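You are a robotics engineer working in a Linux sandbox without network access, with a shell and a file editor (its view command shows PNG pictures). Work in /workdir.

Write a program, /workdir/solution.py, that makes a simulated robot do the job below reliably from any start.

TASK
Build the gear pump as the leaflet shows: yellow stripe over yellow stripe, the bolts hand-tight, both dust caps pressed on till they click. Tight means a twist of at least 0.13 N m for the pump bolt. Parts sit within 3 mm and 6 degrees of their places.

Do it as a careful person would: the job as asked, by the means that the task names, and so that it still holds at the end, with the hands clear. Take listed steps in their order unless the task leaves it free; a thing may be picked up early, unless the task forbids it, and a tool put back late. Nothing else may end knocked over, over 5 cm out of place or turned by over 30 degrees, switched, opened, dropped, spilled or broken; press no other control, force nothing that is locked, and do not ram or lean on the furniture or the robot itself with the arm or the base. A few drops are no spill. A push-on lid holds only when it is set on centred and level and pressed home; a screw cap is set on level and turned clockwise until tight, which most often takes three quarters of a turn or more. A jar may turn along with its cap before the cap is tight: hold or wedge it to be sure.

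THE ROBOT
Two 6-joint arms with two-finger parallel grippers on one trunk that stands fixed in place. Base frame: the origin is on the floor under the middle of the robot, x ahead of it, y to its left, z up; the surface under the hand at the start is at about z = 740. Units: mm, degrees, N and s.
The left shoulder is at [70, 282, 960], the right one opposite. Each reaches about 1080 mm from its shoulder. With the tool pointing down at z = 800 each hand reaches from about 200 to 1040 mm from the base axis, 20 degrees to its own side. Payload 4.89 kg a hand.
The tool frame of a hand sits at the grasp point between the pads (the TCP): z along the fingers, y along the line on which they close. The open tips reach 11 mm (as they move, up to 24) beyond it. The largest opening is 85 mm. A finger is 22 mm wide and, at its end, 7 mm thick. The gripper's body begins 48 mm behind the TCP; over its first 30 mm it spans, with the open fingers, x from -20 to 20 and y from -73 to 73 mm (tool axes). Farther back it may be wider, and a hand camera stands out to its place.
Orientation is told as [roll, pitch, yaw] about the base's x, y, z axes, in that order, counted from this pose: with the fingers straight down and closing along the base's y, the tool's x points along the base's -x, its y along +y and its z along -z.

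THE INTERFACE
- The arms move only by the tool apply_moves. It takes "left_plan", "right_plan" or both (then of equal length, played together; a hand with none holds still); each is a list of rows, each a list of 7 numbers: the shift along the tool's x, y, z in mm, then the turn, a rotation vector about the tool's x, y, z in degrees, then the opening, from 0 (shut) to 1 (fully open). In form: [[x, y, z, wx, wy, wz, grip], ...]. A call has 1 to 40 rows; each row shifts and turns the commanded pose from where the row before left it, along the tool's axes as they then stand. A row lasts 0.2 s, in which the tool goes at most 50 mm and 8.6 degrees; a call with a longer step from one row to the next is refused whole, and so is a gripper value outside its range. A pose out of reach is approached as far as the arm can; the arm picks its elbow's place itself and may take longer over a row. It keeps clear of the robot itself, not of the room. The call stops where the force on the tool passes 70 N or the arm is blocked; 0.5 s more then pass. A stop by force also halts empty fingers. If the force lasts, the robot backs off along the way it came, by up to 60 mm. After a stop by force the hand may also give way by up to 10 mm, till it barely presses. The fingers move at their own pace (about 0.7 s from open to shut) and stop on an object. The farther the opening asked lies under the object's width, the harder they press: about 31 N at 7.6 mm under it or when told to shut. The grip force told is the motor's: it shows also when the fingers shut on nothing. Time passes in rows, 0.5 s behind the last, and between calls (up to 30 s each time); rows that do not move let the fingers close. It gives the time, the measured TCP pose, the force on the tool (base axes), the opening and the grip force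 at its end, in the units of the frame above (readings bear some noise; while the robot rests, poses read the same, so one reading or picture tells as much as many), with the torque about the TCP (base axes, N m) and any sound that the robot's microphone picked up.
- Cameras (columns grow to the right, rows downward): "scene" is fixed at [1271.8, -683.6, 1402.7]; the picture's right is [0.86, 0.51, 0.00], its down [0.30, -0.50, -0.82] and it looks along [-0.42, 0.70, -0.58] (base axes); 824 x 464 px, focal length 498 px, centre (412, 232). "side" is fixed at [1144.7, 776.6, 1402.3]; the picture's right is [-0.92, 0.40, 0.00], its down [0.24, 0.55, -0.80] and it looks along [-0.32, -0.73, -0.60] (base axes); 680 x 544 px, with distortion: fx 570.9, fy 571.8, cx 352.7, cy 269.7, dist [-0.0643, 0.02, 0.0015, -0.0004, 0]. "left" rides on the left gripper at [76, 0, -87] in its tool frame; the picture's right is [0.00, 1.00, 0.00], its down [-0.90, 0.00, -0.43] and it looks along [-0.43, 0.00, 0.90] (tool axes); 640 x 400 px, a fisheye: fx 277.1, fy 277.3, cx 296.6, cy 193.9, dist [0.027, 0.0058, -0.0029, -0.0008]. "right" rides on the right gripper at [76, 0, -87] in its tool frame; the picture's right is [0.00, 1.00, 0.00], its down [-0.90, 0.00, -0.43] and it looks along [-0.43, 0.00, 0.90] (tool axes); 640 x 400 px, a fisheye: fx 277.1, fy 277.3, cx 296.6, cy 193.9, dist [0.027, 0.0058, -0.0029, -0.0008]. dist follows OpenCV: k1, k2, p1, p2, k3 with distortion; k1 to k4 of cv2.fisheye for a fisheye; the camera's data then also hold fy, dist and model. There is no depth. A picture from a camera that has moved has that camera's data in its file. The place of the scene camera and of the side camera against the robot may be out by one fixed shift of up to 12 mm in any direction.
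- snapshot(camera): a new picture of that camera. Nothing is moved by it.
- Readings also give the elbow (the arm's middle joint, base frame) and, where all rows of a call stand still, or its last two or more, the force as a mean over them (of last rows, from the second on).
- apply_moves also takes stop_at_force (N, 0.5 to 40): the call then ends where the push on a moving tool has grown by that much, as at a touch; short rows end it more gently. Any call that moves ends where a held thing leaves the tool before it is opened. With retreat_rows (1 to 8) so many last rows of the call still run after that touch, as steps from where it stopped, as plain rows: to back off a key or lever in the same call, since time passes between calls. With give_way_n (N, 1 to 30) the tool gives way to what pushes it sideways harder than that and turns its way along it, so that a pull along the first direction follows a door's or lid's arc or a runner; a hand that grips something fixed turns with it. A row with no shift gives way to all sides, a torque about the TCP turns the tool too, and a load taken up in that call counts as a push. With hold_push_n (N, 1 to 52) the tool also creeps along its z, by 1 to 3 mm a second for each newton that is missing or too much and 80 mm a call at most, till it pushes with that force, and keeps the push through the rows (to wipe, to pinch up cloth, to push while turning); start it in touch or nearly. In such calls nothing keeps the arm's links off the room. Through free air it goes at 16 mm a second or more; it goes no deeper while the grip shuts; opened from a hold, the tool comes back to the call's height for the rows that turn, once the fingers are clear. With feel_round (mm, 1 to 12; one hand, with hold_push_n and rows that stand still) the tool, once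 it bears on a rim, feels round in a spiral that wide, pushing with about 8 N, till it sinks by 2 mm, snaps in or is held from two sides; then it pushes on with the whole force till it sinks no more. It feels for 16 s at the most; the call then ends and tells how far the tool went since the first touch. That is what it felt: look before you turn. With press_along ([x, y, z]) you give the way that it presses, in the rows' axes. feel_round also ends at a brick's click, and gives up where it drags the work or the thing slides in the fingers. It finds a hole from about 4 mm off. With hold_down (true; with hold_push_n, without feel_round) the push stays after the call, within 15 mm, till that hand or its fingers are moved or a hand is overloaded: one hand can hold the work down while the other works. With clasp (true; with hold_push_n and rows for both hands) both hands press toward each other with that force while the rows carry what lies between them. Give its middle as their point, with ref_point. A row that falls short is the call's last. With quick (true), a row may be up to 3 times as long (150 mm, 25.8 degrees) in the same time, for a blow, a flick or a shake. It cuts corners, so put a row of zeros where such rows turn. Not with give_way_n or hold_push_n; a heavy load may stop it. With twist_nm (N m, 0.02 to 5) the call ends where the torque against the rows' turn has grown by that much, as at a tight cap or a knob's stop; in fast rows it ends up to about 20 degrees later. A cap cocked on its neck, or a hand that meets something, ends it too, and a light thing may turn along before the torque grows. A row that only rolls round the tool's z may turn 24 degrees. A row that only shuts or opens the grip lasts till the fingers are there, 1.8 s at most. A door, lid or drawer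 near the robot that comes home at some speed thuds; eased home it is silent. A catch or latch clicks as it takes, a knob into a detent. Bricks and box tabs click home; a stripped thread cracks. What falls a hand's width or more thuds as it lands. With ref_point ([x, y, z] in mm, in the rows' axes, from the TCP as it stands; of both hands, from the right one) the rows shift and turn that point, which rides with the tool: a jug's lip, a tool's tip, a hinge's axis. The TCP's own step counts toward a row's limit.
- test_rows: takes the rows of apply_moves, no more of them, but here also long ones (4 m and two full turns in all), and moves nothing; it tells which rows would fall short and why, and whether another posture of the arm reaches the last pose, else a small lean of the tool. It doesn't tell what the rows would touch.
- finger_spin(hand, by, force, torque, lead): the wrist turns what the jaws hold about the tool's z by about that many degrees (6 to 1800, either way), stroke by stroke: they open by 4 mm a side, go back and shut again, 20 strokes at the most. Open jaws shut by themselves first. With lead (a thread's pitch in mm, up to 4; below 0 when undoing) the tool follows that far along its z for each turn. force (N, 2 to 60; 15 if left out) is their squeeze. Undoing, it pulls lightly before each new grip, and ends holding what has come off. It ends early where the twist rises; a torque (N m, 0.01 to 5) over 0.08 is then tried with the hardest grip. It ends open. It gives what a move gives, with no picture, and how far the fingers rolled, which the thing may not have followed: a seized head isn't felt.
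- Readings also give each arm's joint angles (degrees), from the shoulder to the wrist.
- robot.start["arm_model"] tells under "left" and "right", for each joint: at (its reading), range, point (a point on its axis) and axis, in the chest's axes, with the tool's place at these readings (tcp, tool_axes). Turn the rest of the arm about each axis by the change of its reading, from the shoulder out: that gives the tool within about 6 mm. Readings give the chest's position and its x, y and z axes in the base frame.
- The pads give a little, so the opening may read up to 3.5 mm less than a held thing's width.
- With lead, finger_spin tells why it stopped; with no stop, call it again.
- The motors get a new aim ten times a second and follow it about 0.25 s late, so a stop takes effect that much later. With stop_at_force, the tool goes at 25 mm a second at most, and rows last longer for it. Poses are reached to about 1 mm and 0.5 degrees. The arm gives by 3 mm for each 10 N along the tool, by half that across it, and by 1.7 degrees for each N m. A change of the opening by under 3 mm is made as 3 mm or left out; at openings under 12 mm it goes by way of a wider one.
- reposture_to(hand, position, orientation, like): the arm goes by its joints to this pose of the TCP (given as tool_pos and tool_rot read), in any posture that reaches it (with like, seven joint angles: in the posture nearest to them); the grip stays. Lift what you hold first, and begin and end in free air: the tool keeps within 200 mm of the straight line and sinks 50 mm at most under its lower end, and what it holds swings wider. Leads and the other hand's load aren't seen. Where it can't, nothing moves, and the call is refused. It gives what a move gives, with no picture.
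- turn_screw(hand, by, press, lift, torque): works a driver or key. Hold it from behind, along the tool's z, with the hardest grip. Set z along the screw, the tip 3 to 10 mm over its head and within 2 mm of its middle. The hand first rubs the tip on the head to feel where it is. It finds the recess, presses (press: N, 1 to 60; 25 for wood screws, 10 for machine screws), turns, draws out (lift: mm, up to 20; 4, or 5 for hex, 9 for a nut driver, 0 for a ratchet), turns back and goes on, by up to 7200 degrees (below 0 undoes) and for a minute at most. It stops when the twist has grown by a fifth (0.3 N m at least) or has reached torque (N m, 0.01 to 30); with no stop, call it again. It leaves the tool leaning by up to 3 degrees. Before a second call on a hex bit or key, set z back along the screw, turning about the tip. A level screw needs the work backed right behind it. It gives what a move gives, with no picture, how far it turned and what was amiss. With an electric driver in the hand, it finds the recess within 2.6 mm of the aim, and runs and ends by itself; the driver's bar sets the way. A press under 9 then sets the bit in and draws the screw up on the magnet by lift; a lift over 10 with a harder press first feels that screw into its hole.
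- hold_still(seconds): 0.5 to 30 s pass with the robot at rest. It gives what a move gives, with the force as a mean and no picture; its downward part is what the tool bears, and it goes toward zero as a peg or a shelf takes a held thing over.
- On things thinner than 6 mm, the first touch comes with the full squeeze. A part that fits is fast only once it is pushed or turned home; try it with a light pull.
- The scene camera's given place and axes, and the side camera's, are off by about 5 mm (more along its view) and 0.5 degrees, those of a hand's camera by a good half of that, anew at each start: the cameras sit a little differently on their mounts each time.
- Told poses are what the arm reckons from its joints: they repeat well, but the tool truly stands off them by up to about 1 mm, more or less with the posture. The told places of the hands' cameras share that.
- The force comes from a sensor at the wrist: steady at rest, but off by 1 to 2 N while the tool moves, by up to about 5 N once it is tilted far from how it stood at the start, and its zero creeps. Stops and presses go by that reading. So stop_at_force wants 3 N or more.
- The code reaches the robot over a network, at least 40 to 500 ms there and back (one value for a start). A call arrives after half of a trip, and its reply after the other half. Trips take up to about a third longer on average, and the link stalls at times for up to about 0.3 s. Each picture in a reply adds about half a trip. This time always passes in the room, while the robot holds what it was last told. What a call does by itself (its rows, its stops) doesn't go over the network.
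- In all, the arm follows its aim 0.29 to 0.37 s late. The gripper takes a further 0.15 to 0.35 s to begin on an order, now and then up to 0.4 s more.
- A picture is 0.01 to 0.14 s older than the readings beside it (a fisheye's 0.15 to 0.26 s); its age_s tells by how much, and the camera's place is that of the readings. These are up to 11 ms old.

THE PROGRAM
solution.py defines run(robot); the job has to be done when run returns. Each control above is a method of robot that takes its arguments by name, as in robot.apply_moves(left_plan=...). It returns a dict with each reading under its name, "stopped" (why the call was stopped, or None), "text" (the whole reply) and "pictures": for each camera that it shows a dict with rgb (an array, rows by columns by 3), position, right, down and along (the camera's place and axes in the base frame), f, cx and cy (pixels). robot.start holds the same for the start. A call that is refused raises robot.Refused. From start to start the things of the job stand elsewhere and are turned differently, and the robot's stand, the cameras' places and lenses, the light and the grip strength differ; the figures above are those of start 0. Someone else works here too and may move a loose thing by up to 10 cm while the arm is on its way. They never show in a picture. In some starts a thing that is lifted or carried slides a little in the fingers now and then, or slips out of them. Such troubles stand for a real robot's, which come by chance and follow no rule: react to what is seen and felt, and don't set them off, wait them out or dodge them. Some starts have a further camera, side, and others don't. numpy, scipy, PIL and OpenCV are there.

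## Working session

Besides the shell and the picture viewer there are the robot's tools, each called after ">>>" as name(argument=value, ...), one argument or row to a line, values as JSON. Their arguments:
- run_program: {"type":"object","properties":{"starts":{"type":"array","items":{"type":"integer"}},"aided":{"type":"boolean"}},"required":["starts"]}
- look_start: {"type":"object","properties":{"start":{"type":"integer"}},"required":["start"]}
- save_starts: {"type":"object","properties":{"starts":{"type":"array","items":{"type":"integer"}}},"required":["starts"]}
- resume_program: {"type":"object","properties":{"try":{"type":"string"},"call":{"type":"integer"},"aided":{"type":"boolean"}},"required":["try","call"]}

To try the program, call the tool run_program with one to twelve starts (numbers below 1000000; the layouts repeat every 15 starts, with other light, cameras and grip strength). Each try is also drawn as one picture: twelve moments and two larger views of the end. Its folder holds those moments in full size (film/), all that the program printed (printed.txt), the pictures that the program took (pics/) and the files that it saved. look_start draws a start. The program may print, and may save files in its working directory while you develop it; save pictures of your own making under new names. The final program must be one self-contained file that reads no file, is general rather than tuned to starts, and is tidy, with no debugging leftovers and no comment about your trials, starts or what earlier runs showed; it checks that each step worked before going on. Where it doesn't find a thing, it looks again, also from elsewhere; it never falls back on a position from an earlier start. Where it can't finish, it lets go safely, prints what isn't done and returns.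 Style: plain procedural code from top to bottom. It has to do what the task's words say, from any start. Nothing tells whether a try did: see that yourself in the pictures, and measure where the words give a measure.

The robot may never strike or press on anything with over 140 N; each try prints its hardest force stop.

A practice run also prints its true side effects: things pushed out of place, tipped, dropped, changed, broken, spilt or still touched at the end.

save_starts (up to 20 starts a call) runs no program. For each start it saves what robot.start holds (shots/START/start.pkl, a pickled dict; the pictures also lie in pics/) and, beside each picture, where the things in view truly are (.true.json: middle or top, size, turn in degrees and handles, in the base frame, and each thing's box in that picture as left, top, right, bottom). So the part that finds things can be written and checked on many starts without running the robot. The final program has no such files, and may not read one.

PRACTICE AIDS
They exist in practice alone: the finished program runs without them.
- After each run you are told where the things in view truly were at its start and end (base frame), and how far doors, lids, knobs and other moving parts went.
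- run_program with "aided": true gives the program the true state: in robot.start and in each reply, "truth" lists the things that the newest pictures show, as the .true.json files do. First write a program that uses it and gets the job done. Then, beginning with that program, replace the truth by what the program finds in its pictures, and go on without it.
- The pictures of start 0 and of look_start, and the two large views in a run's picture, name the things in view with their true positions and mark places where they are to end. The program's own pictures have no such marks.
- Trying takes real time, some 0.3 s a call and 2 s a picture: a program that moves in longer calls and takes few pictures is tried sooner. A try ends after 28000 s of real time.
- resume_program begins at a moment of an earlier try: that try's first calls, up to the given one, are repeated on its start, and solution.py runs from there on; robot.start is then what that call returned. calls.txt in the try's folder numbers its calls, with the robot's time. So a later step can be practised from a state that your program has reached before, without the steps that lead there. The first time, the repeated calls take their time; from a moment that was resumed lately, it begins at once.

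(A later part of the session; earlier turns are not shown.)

```bash
cd /workdir; ls; wc -l src/*.py; cat dev.json
```

```text
build.py
data
dev.json
dry
old
pics
runs
shots
solution.py
src
src_027
src_030
src_031
src_032
src_034
src_036
src_043
src_044
start0
tools
view
    24 src/00_head.py
    83 src/05_kit.py
   174 src/10_geometry.py
   177 src/15_arm.py
   191 src/20_motion.py
   166 src/30_camera.py
   117 src/35_finding.py
   399 src/40_survey.py
   405 src/50_grips.py
   373 src/60_handling.py
   181 src/70_run.py
  2290 total
{}
```

```bash
cd /workdir; cat src/00_head.py src/05_kit.py src/60_handling.py
```

```text
"""Builds the gear pump as its leaflet shows. Units: mm, degrees, N.

The hands' cameras map the bench and are calibrated on the pump's base. Each part is then
looked at closely, gripped, set down and gripped anew where reach asks for it, worked into
its place under a light push, and checked by touch.
"""
import functools
import itertools

import cv2
import numpy as np
from scipy import ndimage
from scipy.spatial.transform import Rotation

BENCH = 740.0
SIDE = {"left": 1, "right": -1}
DOWN = np.diag([-1.0, 1.0, -1.0, 1.0])
UP = np.array([0.0, 0.0, 1.0])

world = {}


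class Trouble(Exception):
    """Something that another attempt may get over."""


# ---------------------------------------------------------------- the kit

# Logarithms of red over green, blue over green and brightness, each relative to the bench mat.
COLOURS = {"mat": (0, 0, 0), "orange": (0.61, -0.2, 0), "slate": (0.08, 0.23, 0.2), "wood": (0.38, -0.2, 0.2),
           "bronze": (0.5, -0.62, 0.1), "steel": (0.16, 0.15, 0.5), "grey": (0.14, 0.17, 0.1),
           "black": (0.16, 0.15, -0.4), "yellow": (0.33, -0.8, 0.4),
           "red": (1.15, 0.06, 0), "blue": (-0.24, 0.72, 0)}


def slab(colour, size_x, size_y, low, high, corner=4.0, at=(0, 0), edged=True):
    """A box with rounded upright edges; edged says that its outline shows well in pictures."""
    return {"colour": colour, "middle": np.array([*at, (low + high) / 2]), "corner": corner, "edged": edged,
            "half": np.array([size_x, size_y, high - low]) / 2, "chamfer": 0.0}


def rod(colour, diameter, low, high, at=(0, 0), edged=True, chamfer=0.0):
    return dict(slab(colour, diameter, diameter, low, high, diameter / 2, at, edged), chamfer=chamfer)


def pair(x, radius):
    return [(-x, 0, radius), (x, 0, radius)]


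BORE_X, DOWEL_X, PORT_Y = 15.5, 46.0, 15.0
BOLT_PLACES = [(-42, -19), (42, 19), (42, -19), (-42, 19)]
BOLT_HOLES = [(x, y, 5.6) for x, y in BOLT_PLACES]
STRIPE_X = -27.5
FOOT_PLATE = 8.0
LEAFLET_ON_FOOT = ((0, -9, 137), (60, 0, 0))

# Each shape stands on z = 0 as in the finished pump; the holes are in its first piece, a cap's from below.
PIECES = {
    "leaflet": [slab(None, 420, 305, -1.5, 1.5, 1)],
    "leaflet foot": [slab("no mat", 420, 190, 0, 6, 1)],
    "base": [slab("slate", 108, 58, 42, 62), slab("orange", 170, 100, 0, FOOT_PLATE, 2, edged=False),
             *(slab(None, 14, 58, FOOT_PLATE, 42, 1, (x, 0), False) for x in (-46, 46)),
             *(slab(None, 90, 10, 7, FOOT_PLATE, 1, (0, y), False) for y in (-40, 40))],
    "tall rack": [slab("wood", 190, 50, 0, 60)],
    "low rack": [slab("wood", 180, 40, 0, 45)],
    "plate stand": [slab(None, 96, 72, 0, 8.5)],
    "wear plate": [slab("bronze", 108, 58, 0, 8)],
    "housing": [slab("steel", 108, 58, 0, 22)],
    "cover": [slab("black", 108, 58, 0, 28), slab("yellow", 8, 17, 27, 28.2, 0.5, (STRIPE_X, -20.5)),
              rod(None, 15.5, 28, 42, (0, PORT_Y)), rod(None, 10.5, 28, 42, (0, -PORT_Y))],
    "drive gear": [rod("grey", 12, 0, 100, chamfer=1.0), rod("grey", 36, 56, 78, edged=False)],
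    "idler gear": [rod("grey", 12, 0, 62, chamfer=1.0), rod("grey", 36, 18, 40, edged=False)],
    "dowel": [rod("grey", 8, 0, 50, chamfer=1.0)],
    "bushing": [rod("bronze", 20, 0, 20, chamfer=0.4)],
    "bolt": [rod("steel", 10, 21, 65), rod("grey", 9, 0, 21), rod("steel", 20, 65, 67), rod("steel", 17, 67, 76)],
    "red cap": [rod("red", 18, 0, 18, chamfer=0.7)],
    "blue cap": [rod("blue", 23, 0, 18, chamfer=0.7)],
}
HOLES = {
    "base": pair(BORE_X, 10.3) + pair(DOWEL_X, 4.2) + BOLT_HOLES,
    "wear plate": pair(BORE_X, 10.7) + pair(DOWEL_X, 4.4) + BOLT_HOLES,
    "housing": pair(BORE_X, 18.7) + pair(DOWEL_X, 4.4) + BOLT_HOLES,
    "cover": BOLT_HOLES,
    "bushing": [(0, 0, 6.5)],
    "red cap": [(0, 0, 6.0)],
    "blue cap": [(0, 0, 8.5)],
}
SHELVES = {"wear plate": 9, "idler gear": 42, "dowel": 34}
PLATES, CAPS = ("wear plate", "housing", "cover"), ("red cap", "blue cap")
COUNTS = {"wear plate": 1, "housing": 1, "cover": 1, "idler gear": 1, "drive gear": 1, "dowel": 2,
          "bushing": 4, "red cap": 1, "blue cap": 1, "bolt": 4}
SMALL = [kind for kind in COUNTS if kind not in PLATES]

# The leaflet's steps: the part, the place of its foot in the base's frame, and the height at which it first meets a guide.
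STEPS = ([("bushing", (x, 0, 50), 62) for x in (-BORE_X, BORE_X)]
         + [("dowel", (x, 0, 50), 62) for x in (-DOWEL_X, DOWEL_X)]
         + [("wear plate", (0, 0, 62), 100), ("idler gear", (BORE_X, 0, 52), 70), ("drive gear", (-BORE_X, 0, 14), 70),
            ("housing", (0, 0, 70), 114)]
         + [("bushing", (x, 0, 92), 114) for x in (-BORE_X, BORE_X)]
         + [("cover", (0, 0, 92.7), 114)]
         + [("bolt", (x, y, 62), 121) for x, y in BOLT_PLACES]
         + [("red cap", (0, -PORT_Y, 122), 135), ("blue cap", (0, PORT_Y, 122), 135)])
BOLT_TRAVEL = 6.0

# The width by which an upright part is held, and how far down it the fingertips may reach.
HOLDS = {"bushing": (20, 8), "dowel": (8, 30), "idler gear": (12, 44), "drive gear": (12, 82), "bolt": (18, 68.5),
         "red cap": (18, 6), "blue cap": (23, 6), "wear plate": (58, 1), "housing": (58, 4), "cover": (58, 8)}


# ---------------------------------------------------------------- taking and leaving

def pose_like(thing, wanted):
    """Of the poses that put a part where it is, the one most like the wanted one."""
    if thing["way"] != "lying" and thing["kind"] not in PLATES:
        return shifted(wanted, (thing["pose"] - wanted)[:3, 3])
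    poses = same_poses(thing["kind"], thing["way"], thing["pose"])
    return poses[np.argmin(gap(poses, wanted)[1])]


def draw_back(hand, rise=0.0):
    """Lifts the hand straight by rise, and takes it on to where it has room."""
    start, balls, things = raised(world["aim"][hand], rise), carried_balls(hand), obstacles(hand)
    ways = unit(np.vstack([UP, UP - start[:3, 2], -start[:3, 2], UP + ring(1, 8), 0.12 * UP + ring(1, 12)]))
    reaches = np.arange(0, 61, 4.0)
    poses = np.array([shifted(start, reach * way) for way in ways for reach in reaches])
    joints = joints_for(hand, poses)
    able, joints = within_ranges(joints).reshape(len(ways), -1), np.nan_to_num(joints)
    room = room_at(hand, joints, balls, things).reshape(-1, *able.shape)
    able &= (room >= np.minimum(room[..., :1] - 0.4, 3)).all(0)
    able[:, 0] = True
    shut_room = room_at(hand, joints, balls if world["held"] else hand_balls(0), things).min(0).reshape(able.shape)
    merit = np.minimum(np.minimum(room.min(0), shut_room), 18) - 0.03 * reaches + 2 * ways[:, 2:]
    goal = poses[np.argmax(np.where(np.cumprod(able, 1), merit, -np.inf))]
    if not play(hand, between(world["aim"][hand], start, 4) + between(start, goal, 5), stop_at_force=16):
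        raise Trouble("the hand is caught")
    take_up_drift(hand)


def holds(hand, width):
    return -3.5 < opening(hand) - width < 2.5 and opening(hand) > world["grip"][hand] + 1.5


def close_in(thing, plan):
    """Brings the open fingers round a part, looking twice. Gives False where it has moved too far for the plan."""
    hand, grip = plan["hand"], plan["grip"]
    world["grip"][hand] = grip["open"]
    travel(hand, plan["from"] @ grip["tool"] @ frame((0, 0, -STAND_OFF)))
    for back, nearer in ((STAND_OFF, 22), (22, 0)):
        if not spot(thing, look(hand)) and back == STAND_OFF and not thing.get("confirmed"):
            log("   not seen", middle_of(thing), true_near(thing))  # DEV
            search_near(thing)
            return False
        pose = pose_like(thing, plan["from"])
        tool, (distance, angle) = pose @ grip["tool"], gap(pose, plan["from"])
        log("   close in", back, thing["way"], middle_of(thing), "moved %.1f %.1f" % (distance, angle), true_near(thing))  # DEV
        blocked = np.isinf(strain(hand, tool[None], grip["open"], obstacles(hand, thing)))
        if distance > 6 or angle > 12 or blocked:
            if back < STAND_OFF:
                draw_back(hand)
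            return False
        lined_up = tool @ frame((0, 0, 4 - back))
        if not play(hand, between(world["aim"][hand], lined_up, 4, 2) + between(lined_up, tool @ frame((0, 0, -nearer)), 4), stop_at_force=6):
            log("   stopped at", (inverse(tool) @ tool_pose(hand))[:3, 3])  # DEV
            if gap(tool_pose(hand), tool)[0] > 3:
                raise Trouble("something is in the fingers' way")
            play(hand, [raised(world["aim"][hand], 1)])
    return True


def ease_off(hand):
    """Turns a held plate level while lifting its lower end, which frees one that is cocked on a dowel."""
    start = world["aim"][hand]
    pose = start @ world["held"]["pose"]
    low, high = sorted(carry(pose, [(-DOWEL_X, 0, 4), (DOWEL_X, 0, 4)]), key=lambda point: point[2])
    level = raised(turned(start, np.degrees(np.cross(pose[:3, 2], UP)), low), high[2] - low[2])
    play(hand, between(start, level, 1.5, 1), stop_at_force=25)
    log("   eased off", (tool_pose(hand) - level)[:3, 3], force_on(hand), world["reply"]["stopped"])  # DEV


def pick(thing, plan):
    """Takes a part up and notes how it sits in the fingers. Gives False where the plan has to be made anew."""
    hand, grip = plan["hand"], plan["grip"]
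    if not close_in(thing, plan):
        return False
    set_grip(hand, grip["width"] - 4 if thing["kind"] in CAPS else 0)
    log("   gripped", opening(hand), force_on(hand))  # DEV
    if not holds(hand, grip["width"]):
        if thing.get("confirmed") and opening(hand) < world["grip"][hand] + 2:
            world["ruled out"].append(dict(thing))
        set_grip(hand, grip["open"])
        draw_back(hand)
        search_near(thing)
        raise Trouble("the fingers missed the " + thing["kind"])
    pose, share = fit_resting(thing, [look(hand)], others(thing), 0.7, spans=(3, 2, 1.5))
    log("   fit gripped", (inverse(tool_pose(hand)) @ (pose - thing["pose"]))[:3, 3], "share %.2f" % share)  # DEV
    if share > 0.5:
        thing["pose"] = pose
    place = pose_like(thing, plan["from"])
    slip = inverse(tool_pose(hand)) @ place @ grip["tool"]
    log("   slip", slip[:3, 3], turn_of(slip))  # DEV
    seat = frame(slip[:3, 3] * (1, 0, 1), turn_of(slip) * (0, 1, 0)) @ inverse(grip["tool"])
    rise = thing["sunk"] + 5 if thing["sunk"] else 3
    world["held"] = {"thing": thing, "pose": seat, "grip": grip, "from": place, "mouth": place[2, 3] + rise}
    if thing["kind"] in PLATES and thing["sunk"] and 2.5 < np.degrees(np.arccos(min(place[2, 2], 1))) < 20:
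        ease_off(hand)
    draw_back(hand, rise)
    return True


def check_hold(hand):
    """Makes sure that the part is still held, and follows it where it has slid in the fingers."""
    held, kind, view = world["held"], world["held"]["thing"]["kind"], look(hand)
    if not holds(hand, held["grip"]["width"]):
        raise Trouble("the " + kind + " has left the fingers")
    tool, pinch = tool_pose(hand), (0, 0, tip_reach(held["grip"]["width"]) - 8)
    down = -tool[2, :3] * (1, 0, 1)

    def slide_for(numbers):
        return numbers[0] * down + (numbers[1], numbers[4], numbers[2])

    def seat_for(numbers):
        return shifted(turned(held["pose"], (0, numbers[3], 0), pinch), slide_for(numbers))

    def fit_for(aside, spread, spans):
        start = np.array([0, aside, 0, 0, 0])
        change, share = fit_edges(held["thing"], lambda change: [(view, tool @ seat_for(start + change))], spread, spans)
        return start + change, share

    numbers, share = fit_for(0, (0.5, 0.15, 0.15, 0.4, 0.3), (2.5, 2, 1.5))
    asides = both_ways(0, 10, 20, 30, 40) if kind in PLATES and share < 0.5 else [0]
    wide, wide_share = max((fit_for(aside, (4, 2, 2, 4, 0.3), (10, 7, 5, 3, 2, 1.5)) for aside in asides), key=lambda one: one[1])
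    log("   in hand", numbers, "%.2f" % share, "wide", wide, "%.2f" % wide_share, "width", opening(hand))  # DEV
    keep_view(view, held["thing"], tool @ seat_for(numbers), "held")  # DEV
    log_true(held["thing"], tool, held["pose"])  # DEV
    if wide_share > max(share + 0.2, 0.55):
        numbers, share = wide, wide_share
    if share > 0.5:
        held["pose"] = seat_for(numbers * (1, 1, 1, 1, 0))
        if length(slide_for(numbers)) > 17:
            raise Trouble("the " + kind + " has slid too far in the fingers")


def swing(thing, plan):
    """Pinches a lying part askew, so that it swings round, and lets go of it again."""
    if close_in(thing, plan):
        set_grip(plan["hand"], 0)
        thing["pose"] = pose_like(thing, plan["from"]) @ plan["grip"]["swing"]
        set_grip(plan["hand"], plan["grip"]["open"])
        draw_back(plan["hand"])
        search_near(thing)


def shove_from(thing, plan):
    """Takes the shut fingers near their start. Gives that pose, or None where the part has moved since the plan was made."""
    hand, before = plan["hand"], thing["pose"]
    world["grip"][hand] = 0
    travel(hand, plan["tool"] @ frame((0, 0, -STAND_OFF)))
    if not spot(thing, look(hand)) and not thing.get("confirmed"):
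        search_near(thing)
        return None
    distance, angle = gap(pose_like(thing, before), before)
    log("   shove: moved %.1f %.1f" % (distance, angle), true_near(thing))  # DEV
    return plan["tool"] if distance < 3.5 and angle < 10 else None


def drag(thing, plan):
    """Draws a part over the bench under the shut fingertips."""
    hand, tool = plan["hand"], shove_from(thing, plan)
    if tool is not None:
        feel(hand, raised(tool, 6) @ frame((0, 0, -4)), 6)
        if abs(feel(hand, raised(world["aim"][hand], -16), 4, 1.5) - 7) > 5:
            raise Trouble("the fingertips missed the " + thing["kind"])
        start = world["aim"][hand]
        press(hand, [start] * 8 + between(start, shifted(start, plan["shift"]), 4), 9)
        thing["pose"] = shifted(thing["pose"], (tool_pose(hand) - start)[:3, 3] * (1, 1, 0))
        draw_back(hand, 10)
        search_near(thing)


def sweep(thing, plan):
    """Pushes a part over the bench ahead of the shut fingertips."""
    hand, tool = plan["hand"], shove_from(thing, plan)
    if tool is not None:
        if feel(hand, tool, 5) > 3:
            raise Trouble("something is in the fingers' way")
        start = raised(world["aim"][hand], 0.5)
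        left = feel(hand, shifted(start, plan["shift"]), 9)
        thing["pose"] = shifted(plan["to"], -left * unit(plan["shift"]))
        feel(hand, shifted(world["aim"][hand], -6 * unit(plan["shift"])), 9)
        draw_back(hand)
        search_near(thing)


def slide_leaflet(_, plan):
    """Pushes the leaflet's stand along with the shut fingertips, and looks where it has come to."""
    hand, back, (foot, leaflet) = plan["hand"], -15 * unit(plan["shift"]), named("leaflet", "leaflet foot")
    world["grip"][hand] = 0
    travel(hand, shifted(plan["tool"], back))
    feel(hand, shifted(plan["tool"], plan["shift"]), 20)
    glide(hand, shifted(plan["tool"], back), 6)
    views = looks_at(carry(plan["tool"], (0, 0, tip_reach(0))), 170, 2)
    fits = [fit_resting(dict(leaflet, pose=shifted(leaflet["pose"], share * plan["shift"])), views, others(leaflet), 4, spans=(8, 6, 4, 3, 2))
            for share in (1, 0.5, 0)]
    log("   slid", [((one[0] - leaflet["pose"])[:3, 3], "%.2f" % one[1]) for one in fits])  # DEV
    leaflet["pose"] = max(fits, key=lambda one: one[1])[0]
    foot["pose"] = leaflet["pose"] @ inverse(frame(*LEAFLET_ON_FOOT))


def let_go(hand, pose, width):
    thing, world["held"] = world["held"]["thing"], None
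    thing["pose"] = pose
    set_grip(hand, width)
    draw_back(hand)


def set_down(hand, pose, rise=0.0):
    """Sets the held part down in this pose; rise is the depth of the hole that it goes into."""
    held = world["held"]
    travel(hand, raised(pose, rise + 12) @ inverse(held["pose"]))
    if not work_in(hand, pose, 8 if rise < 10 else 4, 4):
        raise Trouble("the " + held["thing"]["kind"] + " could not be set down")
    let_go(hand, pose, held["grip"]["open"])


def fetch(thing, plan):
    """Takes a part to another rest on the bench. One that may topple there is looked at anew; a cap's ends look alike, and keep their sides."""
    if pick(thing, plan):
        set_down(plan["hand"], plan["to"])
        unsteady = plan["way"] != thing["way"] or "gear" in thing["kind"]
        thing.update(make_rest(plan["way"]), pose=plan["rest"], confirmed=False)
        found = unsteady and search_near(thing)
        if found and found["kind"] in CAPS and found["pose"][:3, 2] @ plan["rest"][:3, 2] < 0 and found["way"] == "lying" == plan["way"]:
            found["pose"] = end_for_end(found)


# ---------------------------------------------------------------- fitting

def force_on(hand):
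    return np.array(world["reply"][hand + "_wrist_force"])


def circle(hand, radius, about):
    """One round under a light push, with a slight twist about a point."""
    centre = raised(world["aim"][hand], -2.2)
    rounds = zip(ring(radius, 10), ring(0.4 * radius, 5).tolist() * 2)
    poses = [shifted(turned(centre, twist[1] * UP, about), shift) for shift, twist in rounds]
    play(hand, [centre, *poses, poses[0], centre, raised(centre, 2.2)])


def work_in(hand, goal, slack, beyond):
    """Lowers the held part to a pose under a light push, and feels for the way wherever it catches."""
    held, tries, level, hanging = world["held"], 0, np.inf, force_on(hand)
    kind, tool = held["thing"]["kind"], raised(goal, -beyond) @ inverse(held["pose"])
    while tries < 5:
        glide(hand, shifted(tool, (world["aim"][hand] - tool)[2, 3] * UP), 1.5)
        left = feel(hand, tool, 5, 1.0 if kind in PLATES else 1.6) - beyond
        log("   felt left %.1f" % left, "force", force_on(hand) - hanging, "moment", np.array(world["reply"][hand + "_moment"]), "off", (tool_pose(hand) - tool)[:2, 3], world["reply"]["stopped"])  # DEV
        if not holds(hand, held["grip"]["width"]):
            raise Trouble("the " + kind + " has left the fingers")
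        if left < slack:
            return True
        tries, level = 0 if left < level - 2 else tries + 1, min(level, left)
        about = carry(tool @ held["pose"], (0, 0, 0))
        if kind == "drive gear" and abs(left - 22) < 5:
            glide(hand, raised(world["aim"][hand], 3))
            tool = turned(tool, (9, -18, 27, -36, 13, 9)[tries] * UP, about)
        elif kind not in PLATES and tries in (0, 2):
            press(hand, [world["aim"][hand]] * 2, 9, feel_round=3 + tries)
            log("   feel_round", (tool_pose(hand) - tool)[:3, 3], {k: v for k, v in world["reply"].items() if not k.startswith(("left", "right", "chest", "text", "pictures", "truth"))})  # DEV
            if (tool_pose(hand) - tool)[2, 3] - beyond < left - 2:
                tool = shifted(tool, (tool_pose(hand) - tool)[:3, 3] * (1, 1, 0))
                if (tool_pose(hand) - tool)[2, 3] - beyond < slack:
                    return True
            else:
                glide(hand, raised(world["aim"][hand], 4))
        else:
            circle(hand, 0.8 + 0.45 * tries, about)
            side = (force_on(hand) - hanging) * (1, 1, 0)
            log("   circle", (tool_pose(hand) - tool)[:3, 3], force_on(hand) - hanging)  # DEV
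            tool = shifted(tool, np.clip(side / 6, -0.6, 0.6))
    return False


def fit(thing, plan):
    """Takes a part to its place in the pump, works it in and lets go."""
    if not pick(thing, plan):
        return
    hand, held, step, seat = plan["hand"], world["held"], plan["step"], plan["to"]
    rise, lift = step[2] - step[1][2], release_lift(step, plan["grip"])
    travel(hand, raised(seat, rise + 13) @ inverse(held["pose"]))
    held["mouth"] = seat[2, 3] + rise + 8
    for _ in range(3):
        check_hold(hand)
        feel(hand, raised(seat, rise + 5) @ inverse(held["pose"]), 8, 4)
        take_up_drift(hand)
        if work_in(hand, raised(seat, lift), 2.5 if lift else 6, 0 if lift else 3):
            thing.update(make_rest("upright", seat[2, 3]), fitted=step)
            return let_go(hand, seat, plan["grip"]["release"])
        feel(hand, raised(seat, rise + 13) @ inverse(held["pose"]), 16)
    raise Trouble("the " + step[0] + " does not go in")


def over_part(step, width, low, tilts, yaws, leads=0.0):
    """Takes the handier hand, with this opening, over a fitted part. Gives it, and its pose with the tips at low."""
    choices = []
    for hand in SIDE:
        places = [(seat_pose(hand, step) @ flat(0, 0, 0, yaw), tilt) for yaw in yaws for tilt in both_ways(*tilts)]
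        poses = np.array([tips_at(place, tilt, low + 12, width, leads * np.sign(tilt)) for place, tilt in places])
        extra = np.array([abs(tilt) / 10 for _, tilt in places])
        if step[0] == "bolt":
            extra = 5 * extra + np.nan_to_num(joints_for(hand, poses)[:, 5] / 60) ** 2
        pose, cost = easiest(hand, poses, width, extra)
        choices.append((cost + 1.2 * (hand != world["busy"]), hand, pose))
    cost, hand, pose = min(choices)
    if np.isinf(cost):
        raise Trouble("the " + step[0] + " is out of reach")
    world["grip"][hand] = width
    travel(hand, pose)
    return hand, raised(pose, -12)


def touch_top(step):
    """Feels how far over its due height a fitted part's top stands, and rubs it down where it is caught."""
    kind = step[0]
    top = thickness_of(kind) if kind in PLATES else height_of(kind)
    width, yaws = (50, (0, 180)) if kind in PLATES else (15 * (kind == "bushing"), range(0, 360, 15))
    hand, tool = over_part(step, width, top, (0, 3, 6, 9, 14), yaws, 8.0)
    for radius in (1.0, 1.8, 2.5, 0):
        over = feel(hand, raised(tool, -10), 5, 1.6) - 10
        log("   touch", hand, "over %.1f" % over)  # DEV
        if over < 2.2 or not radius:
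            return hand, tool, over
        circle(hand, radius, tool[:3, 3])


def follow_cover(thing):
    """Measures how the cover sits within its play. Gives whether its stripe lies over the base's."""
    hand, seat = world["busy"], seat_pose(world["busy"], STEPS[10])
    views = looks_at(carry(seat, (0, 0, 28)), 75, 1, [hand])
    pose, share = fit_resting(dict(thing, pose=seat), views, others(thing), 1.0, 0.3, (4, 3, 2, 1.5))
    keep_view(views[0], thing, pose, "cover")  # DEV
    shift = inverse(seat) @ pose
    log("   cover", shift[:3, 3], turn_of(shift), "share %.2f" % share)  # DEV
    if share > 0.5:
        world["cover shift"] = flat(*shift[:2, 3], 0, yaw_of(shift))
    right, wrong = (evidence(dict(thing, pose=seat @ flat(0, 0, 0, yaw)), views, []) for yaw in (0, 180))
    log("   cover stripe %.2f %.2f" % (right, wrong))  # DEV
    return wrong < right + 0.1


def tighten(step):
    """Turns a bolt that stands in its hole till the twist rises. The fingertips stay level with its head's last place."""
    hand, tool = over_part(step, 29, height_of("bolt") - BOLT_TRAVEL - 6, (0, 2, 4), range(0, 360, 15))
    log("   spin tilt %.1f" % np.degrees(np.arccos(-tool[2, 2])), joints_for(hand, tool))  # DEV
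    for _ in range(6):
        set_grip(hand, 29)
        glide(hand, raised(tool, max((tool_pose(hand) - tool)[2, 3], 2)), 4)
        if feel(hand, tool, 6, 2) > 2:
            raise Trouble("the fingers do not get round the bolt")
        reply = note(world["robot"].finger_spin(hand=hand, by=600, torque=0.3, lead=0.1))
        world["aim"][hand], world["grip"][hand] = tool_pose(hand), opening(hand)
        log("   spin", (tool_pose(hand) - tool)[:3, 3], opening(hand), reply[hand + "_moment"], {k: v for k, v in reply.items() if not k.startswith(("left", "right", "chest", "text", "pictures", "truth"))})  # DEV
        tight = any(words in str(reply["stopped"]) for words in ("twist", "too hard"))
        if tight:
            break
    set_grip(hand, 29)
    draw_back(hand, 10)
    return tight


def press_home(hand, tool):
    """Presses on a cap, harder and harder, till it snaps."""
    for push in (25, 38, 52):
        if "snap" not in world["sounds"]:
            if push < 40:
                feel(hand, raised(tool, -25), push, 1.5)
            else:
                press(hand, [world["aim"][hand]] * 10, push)
            log("   pressed", push, (tool_pose(hand) - tool)[2, 3], force_on(hand), world["sounds"])  # DEV
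    return "snap" in world["sounds"]
```

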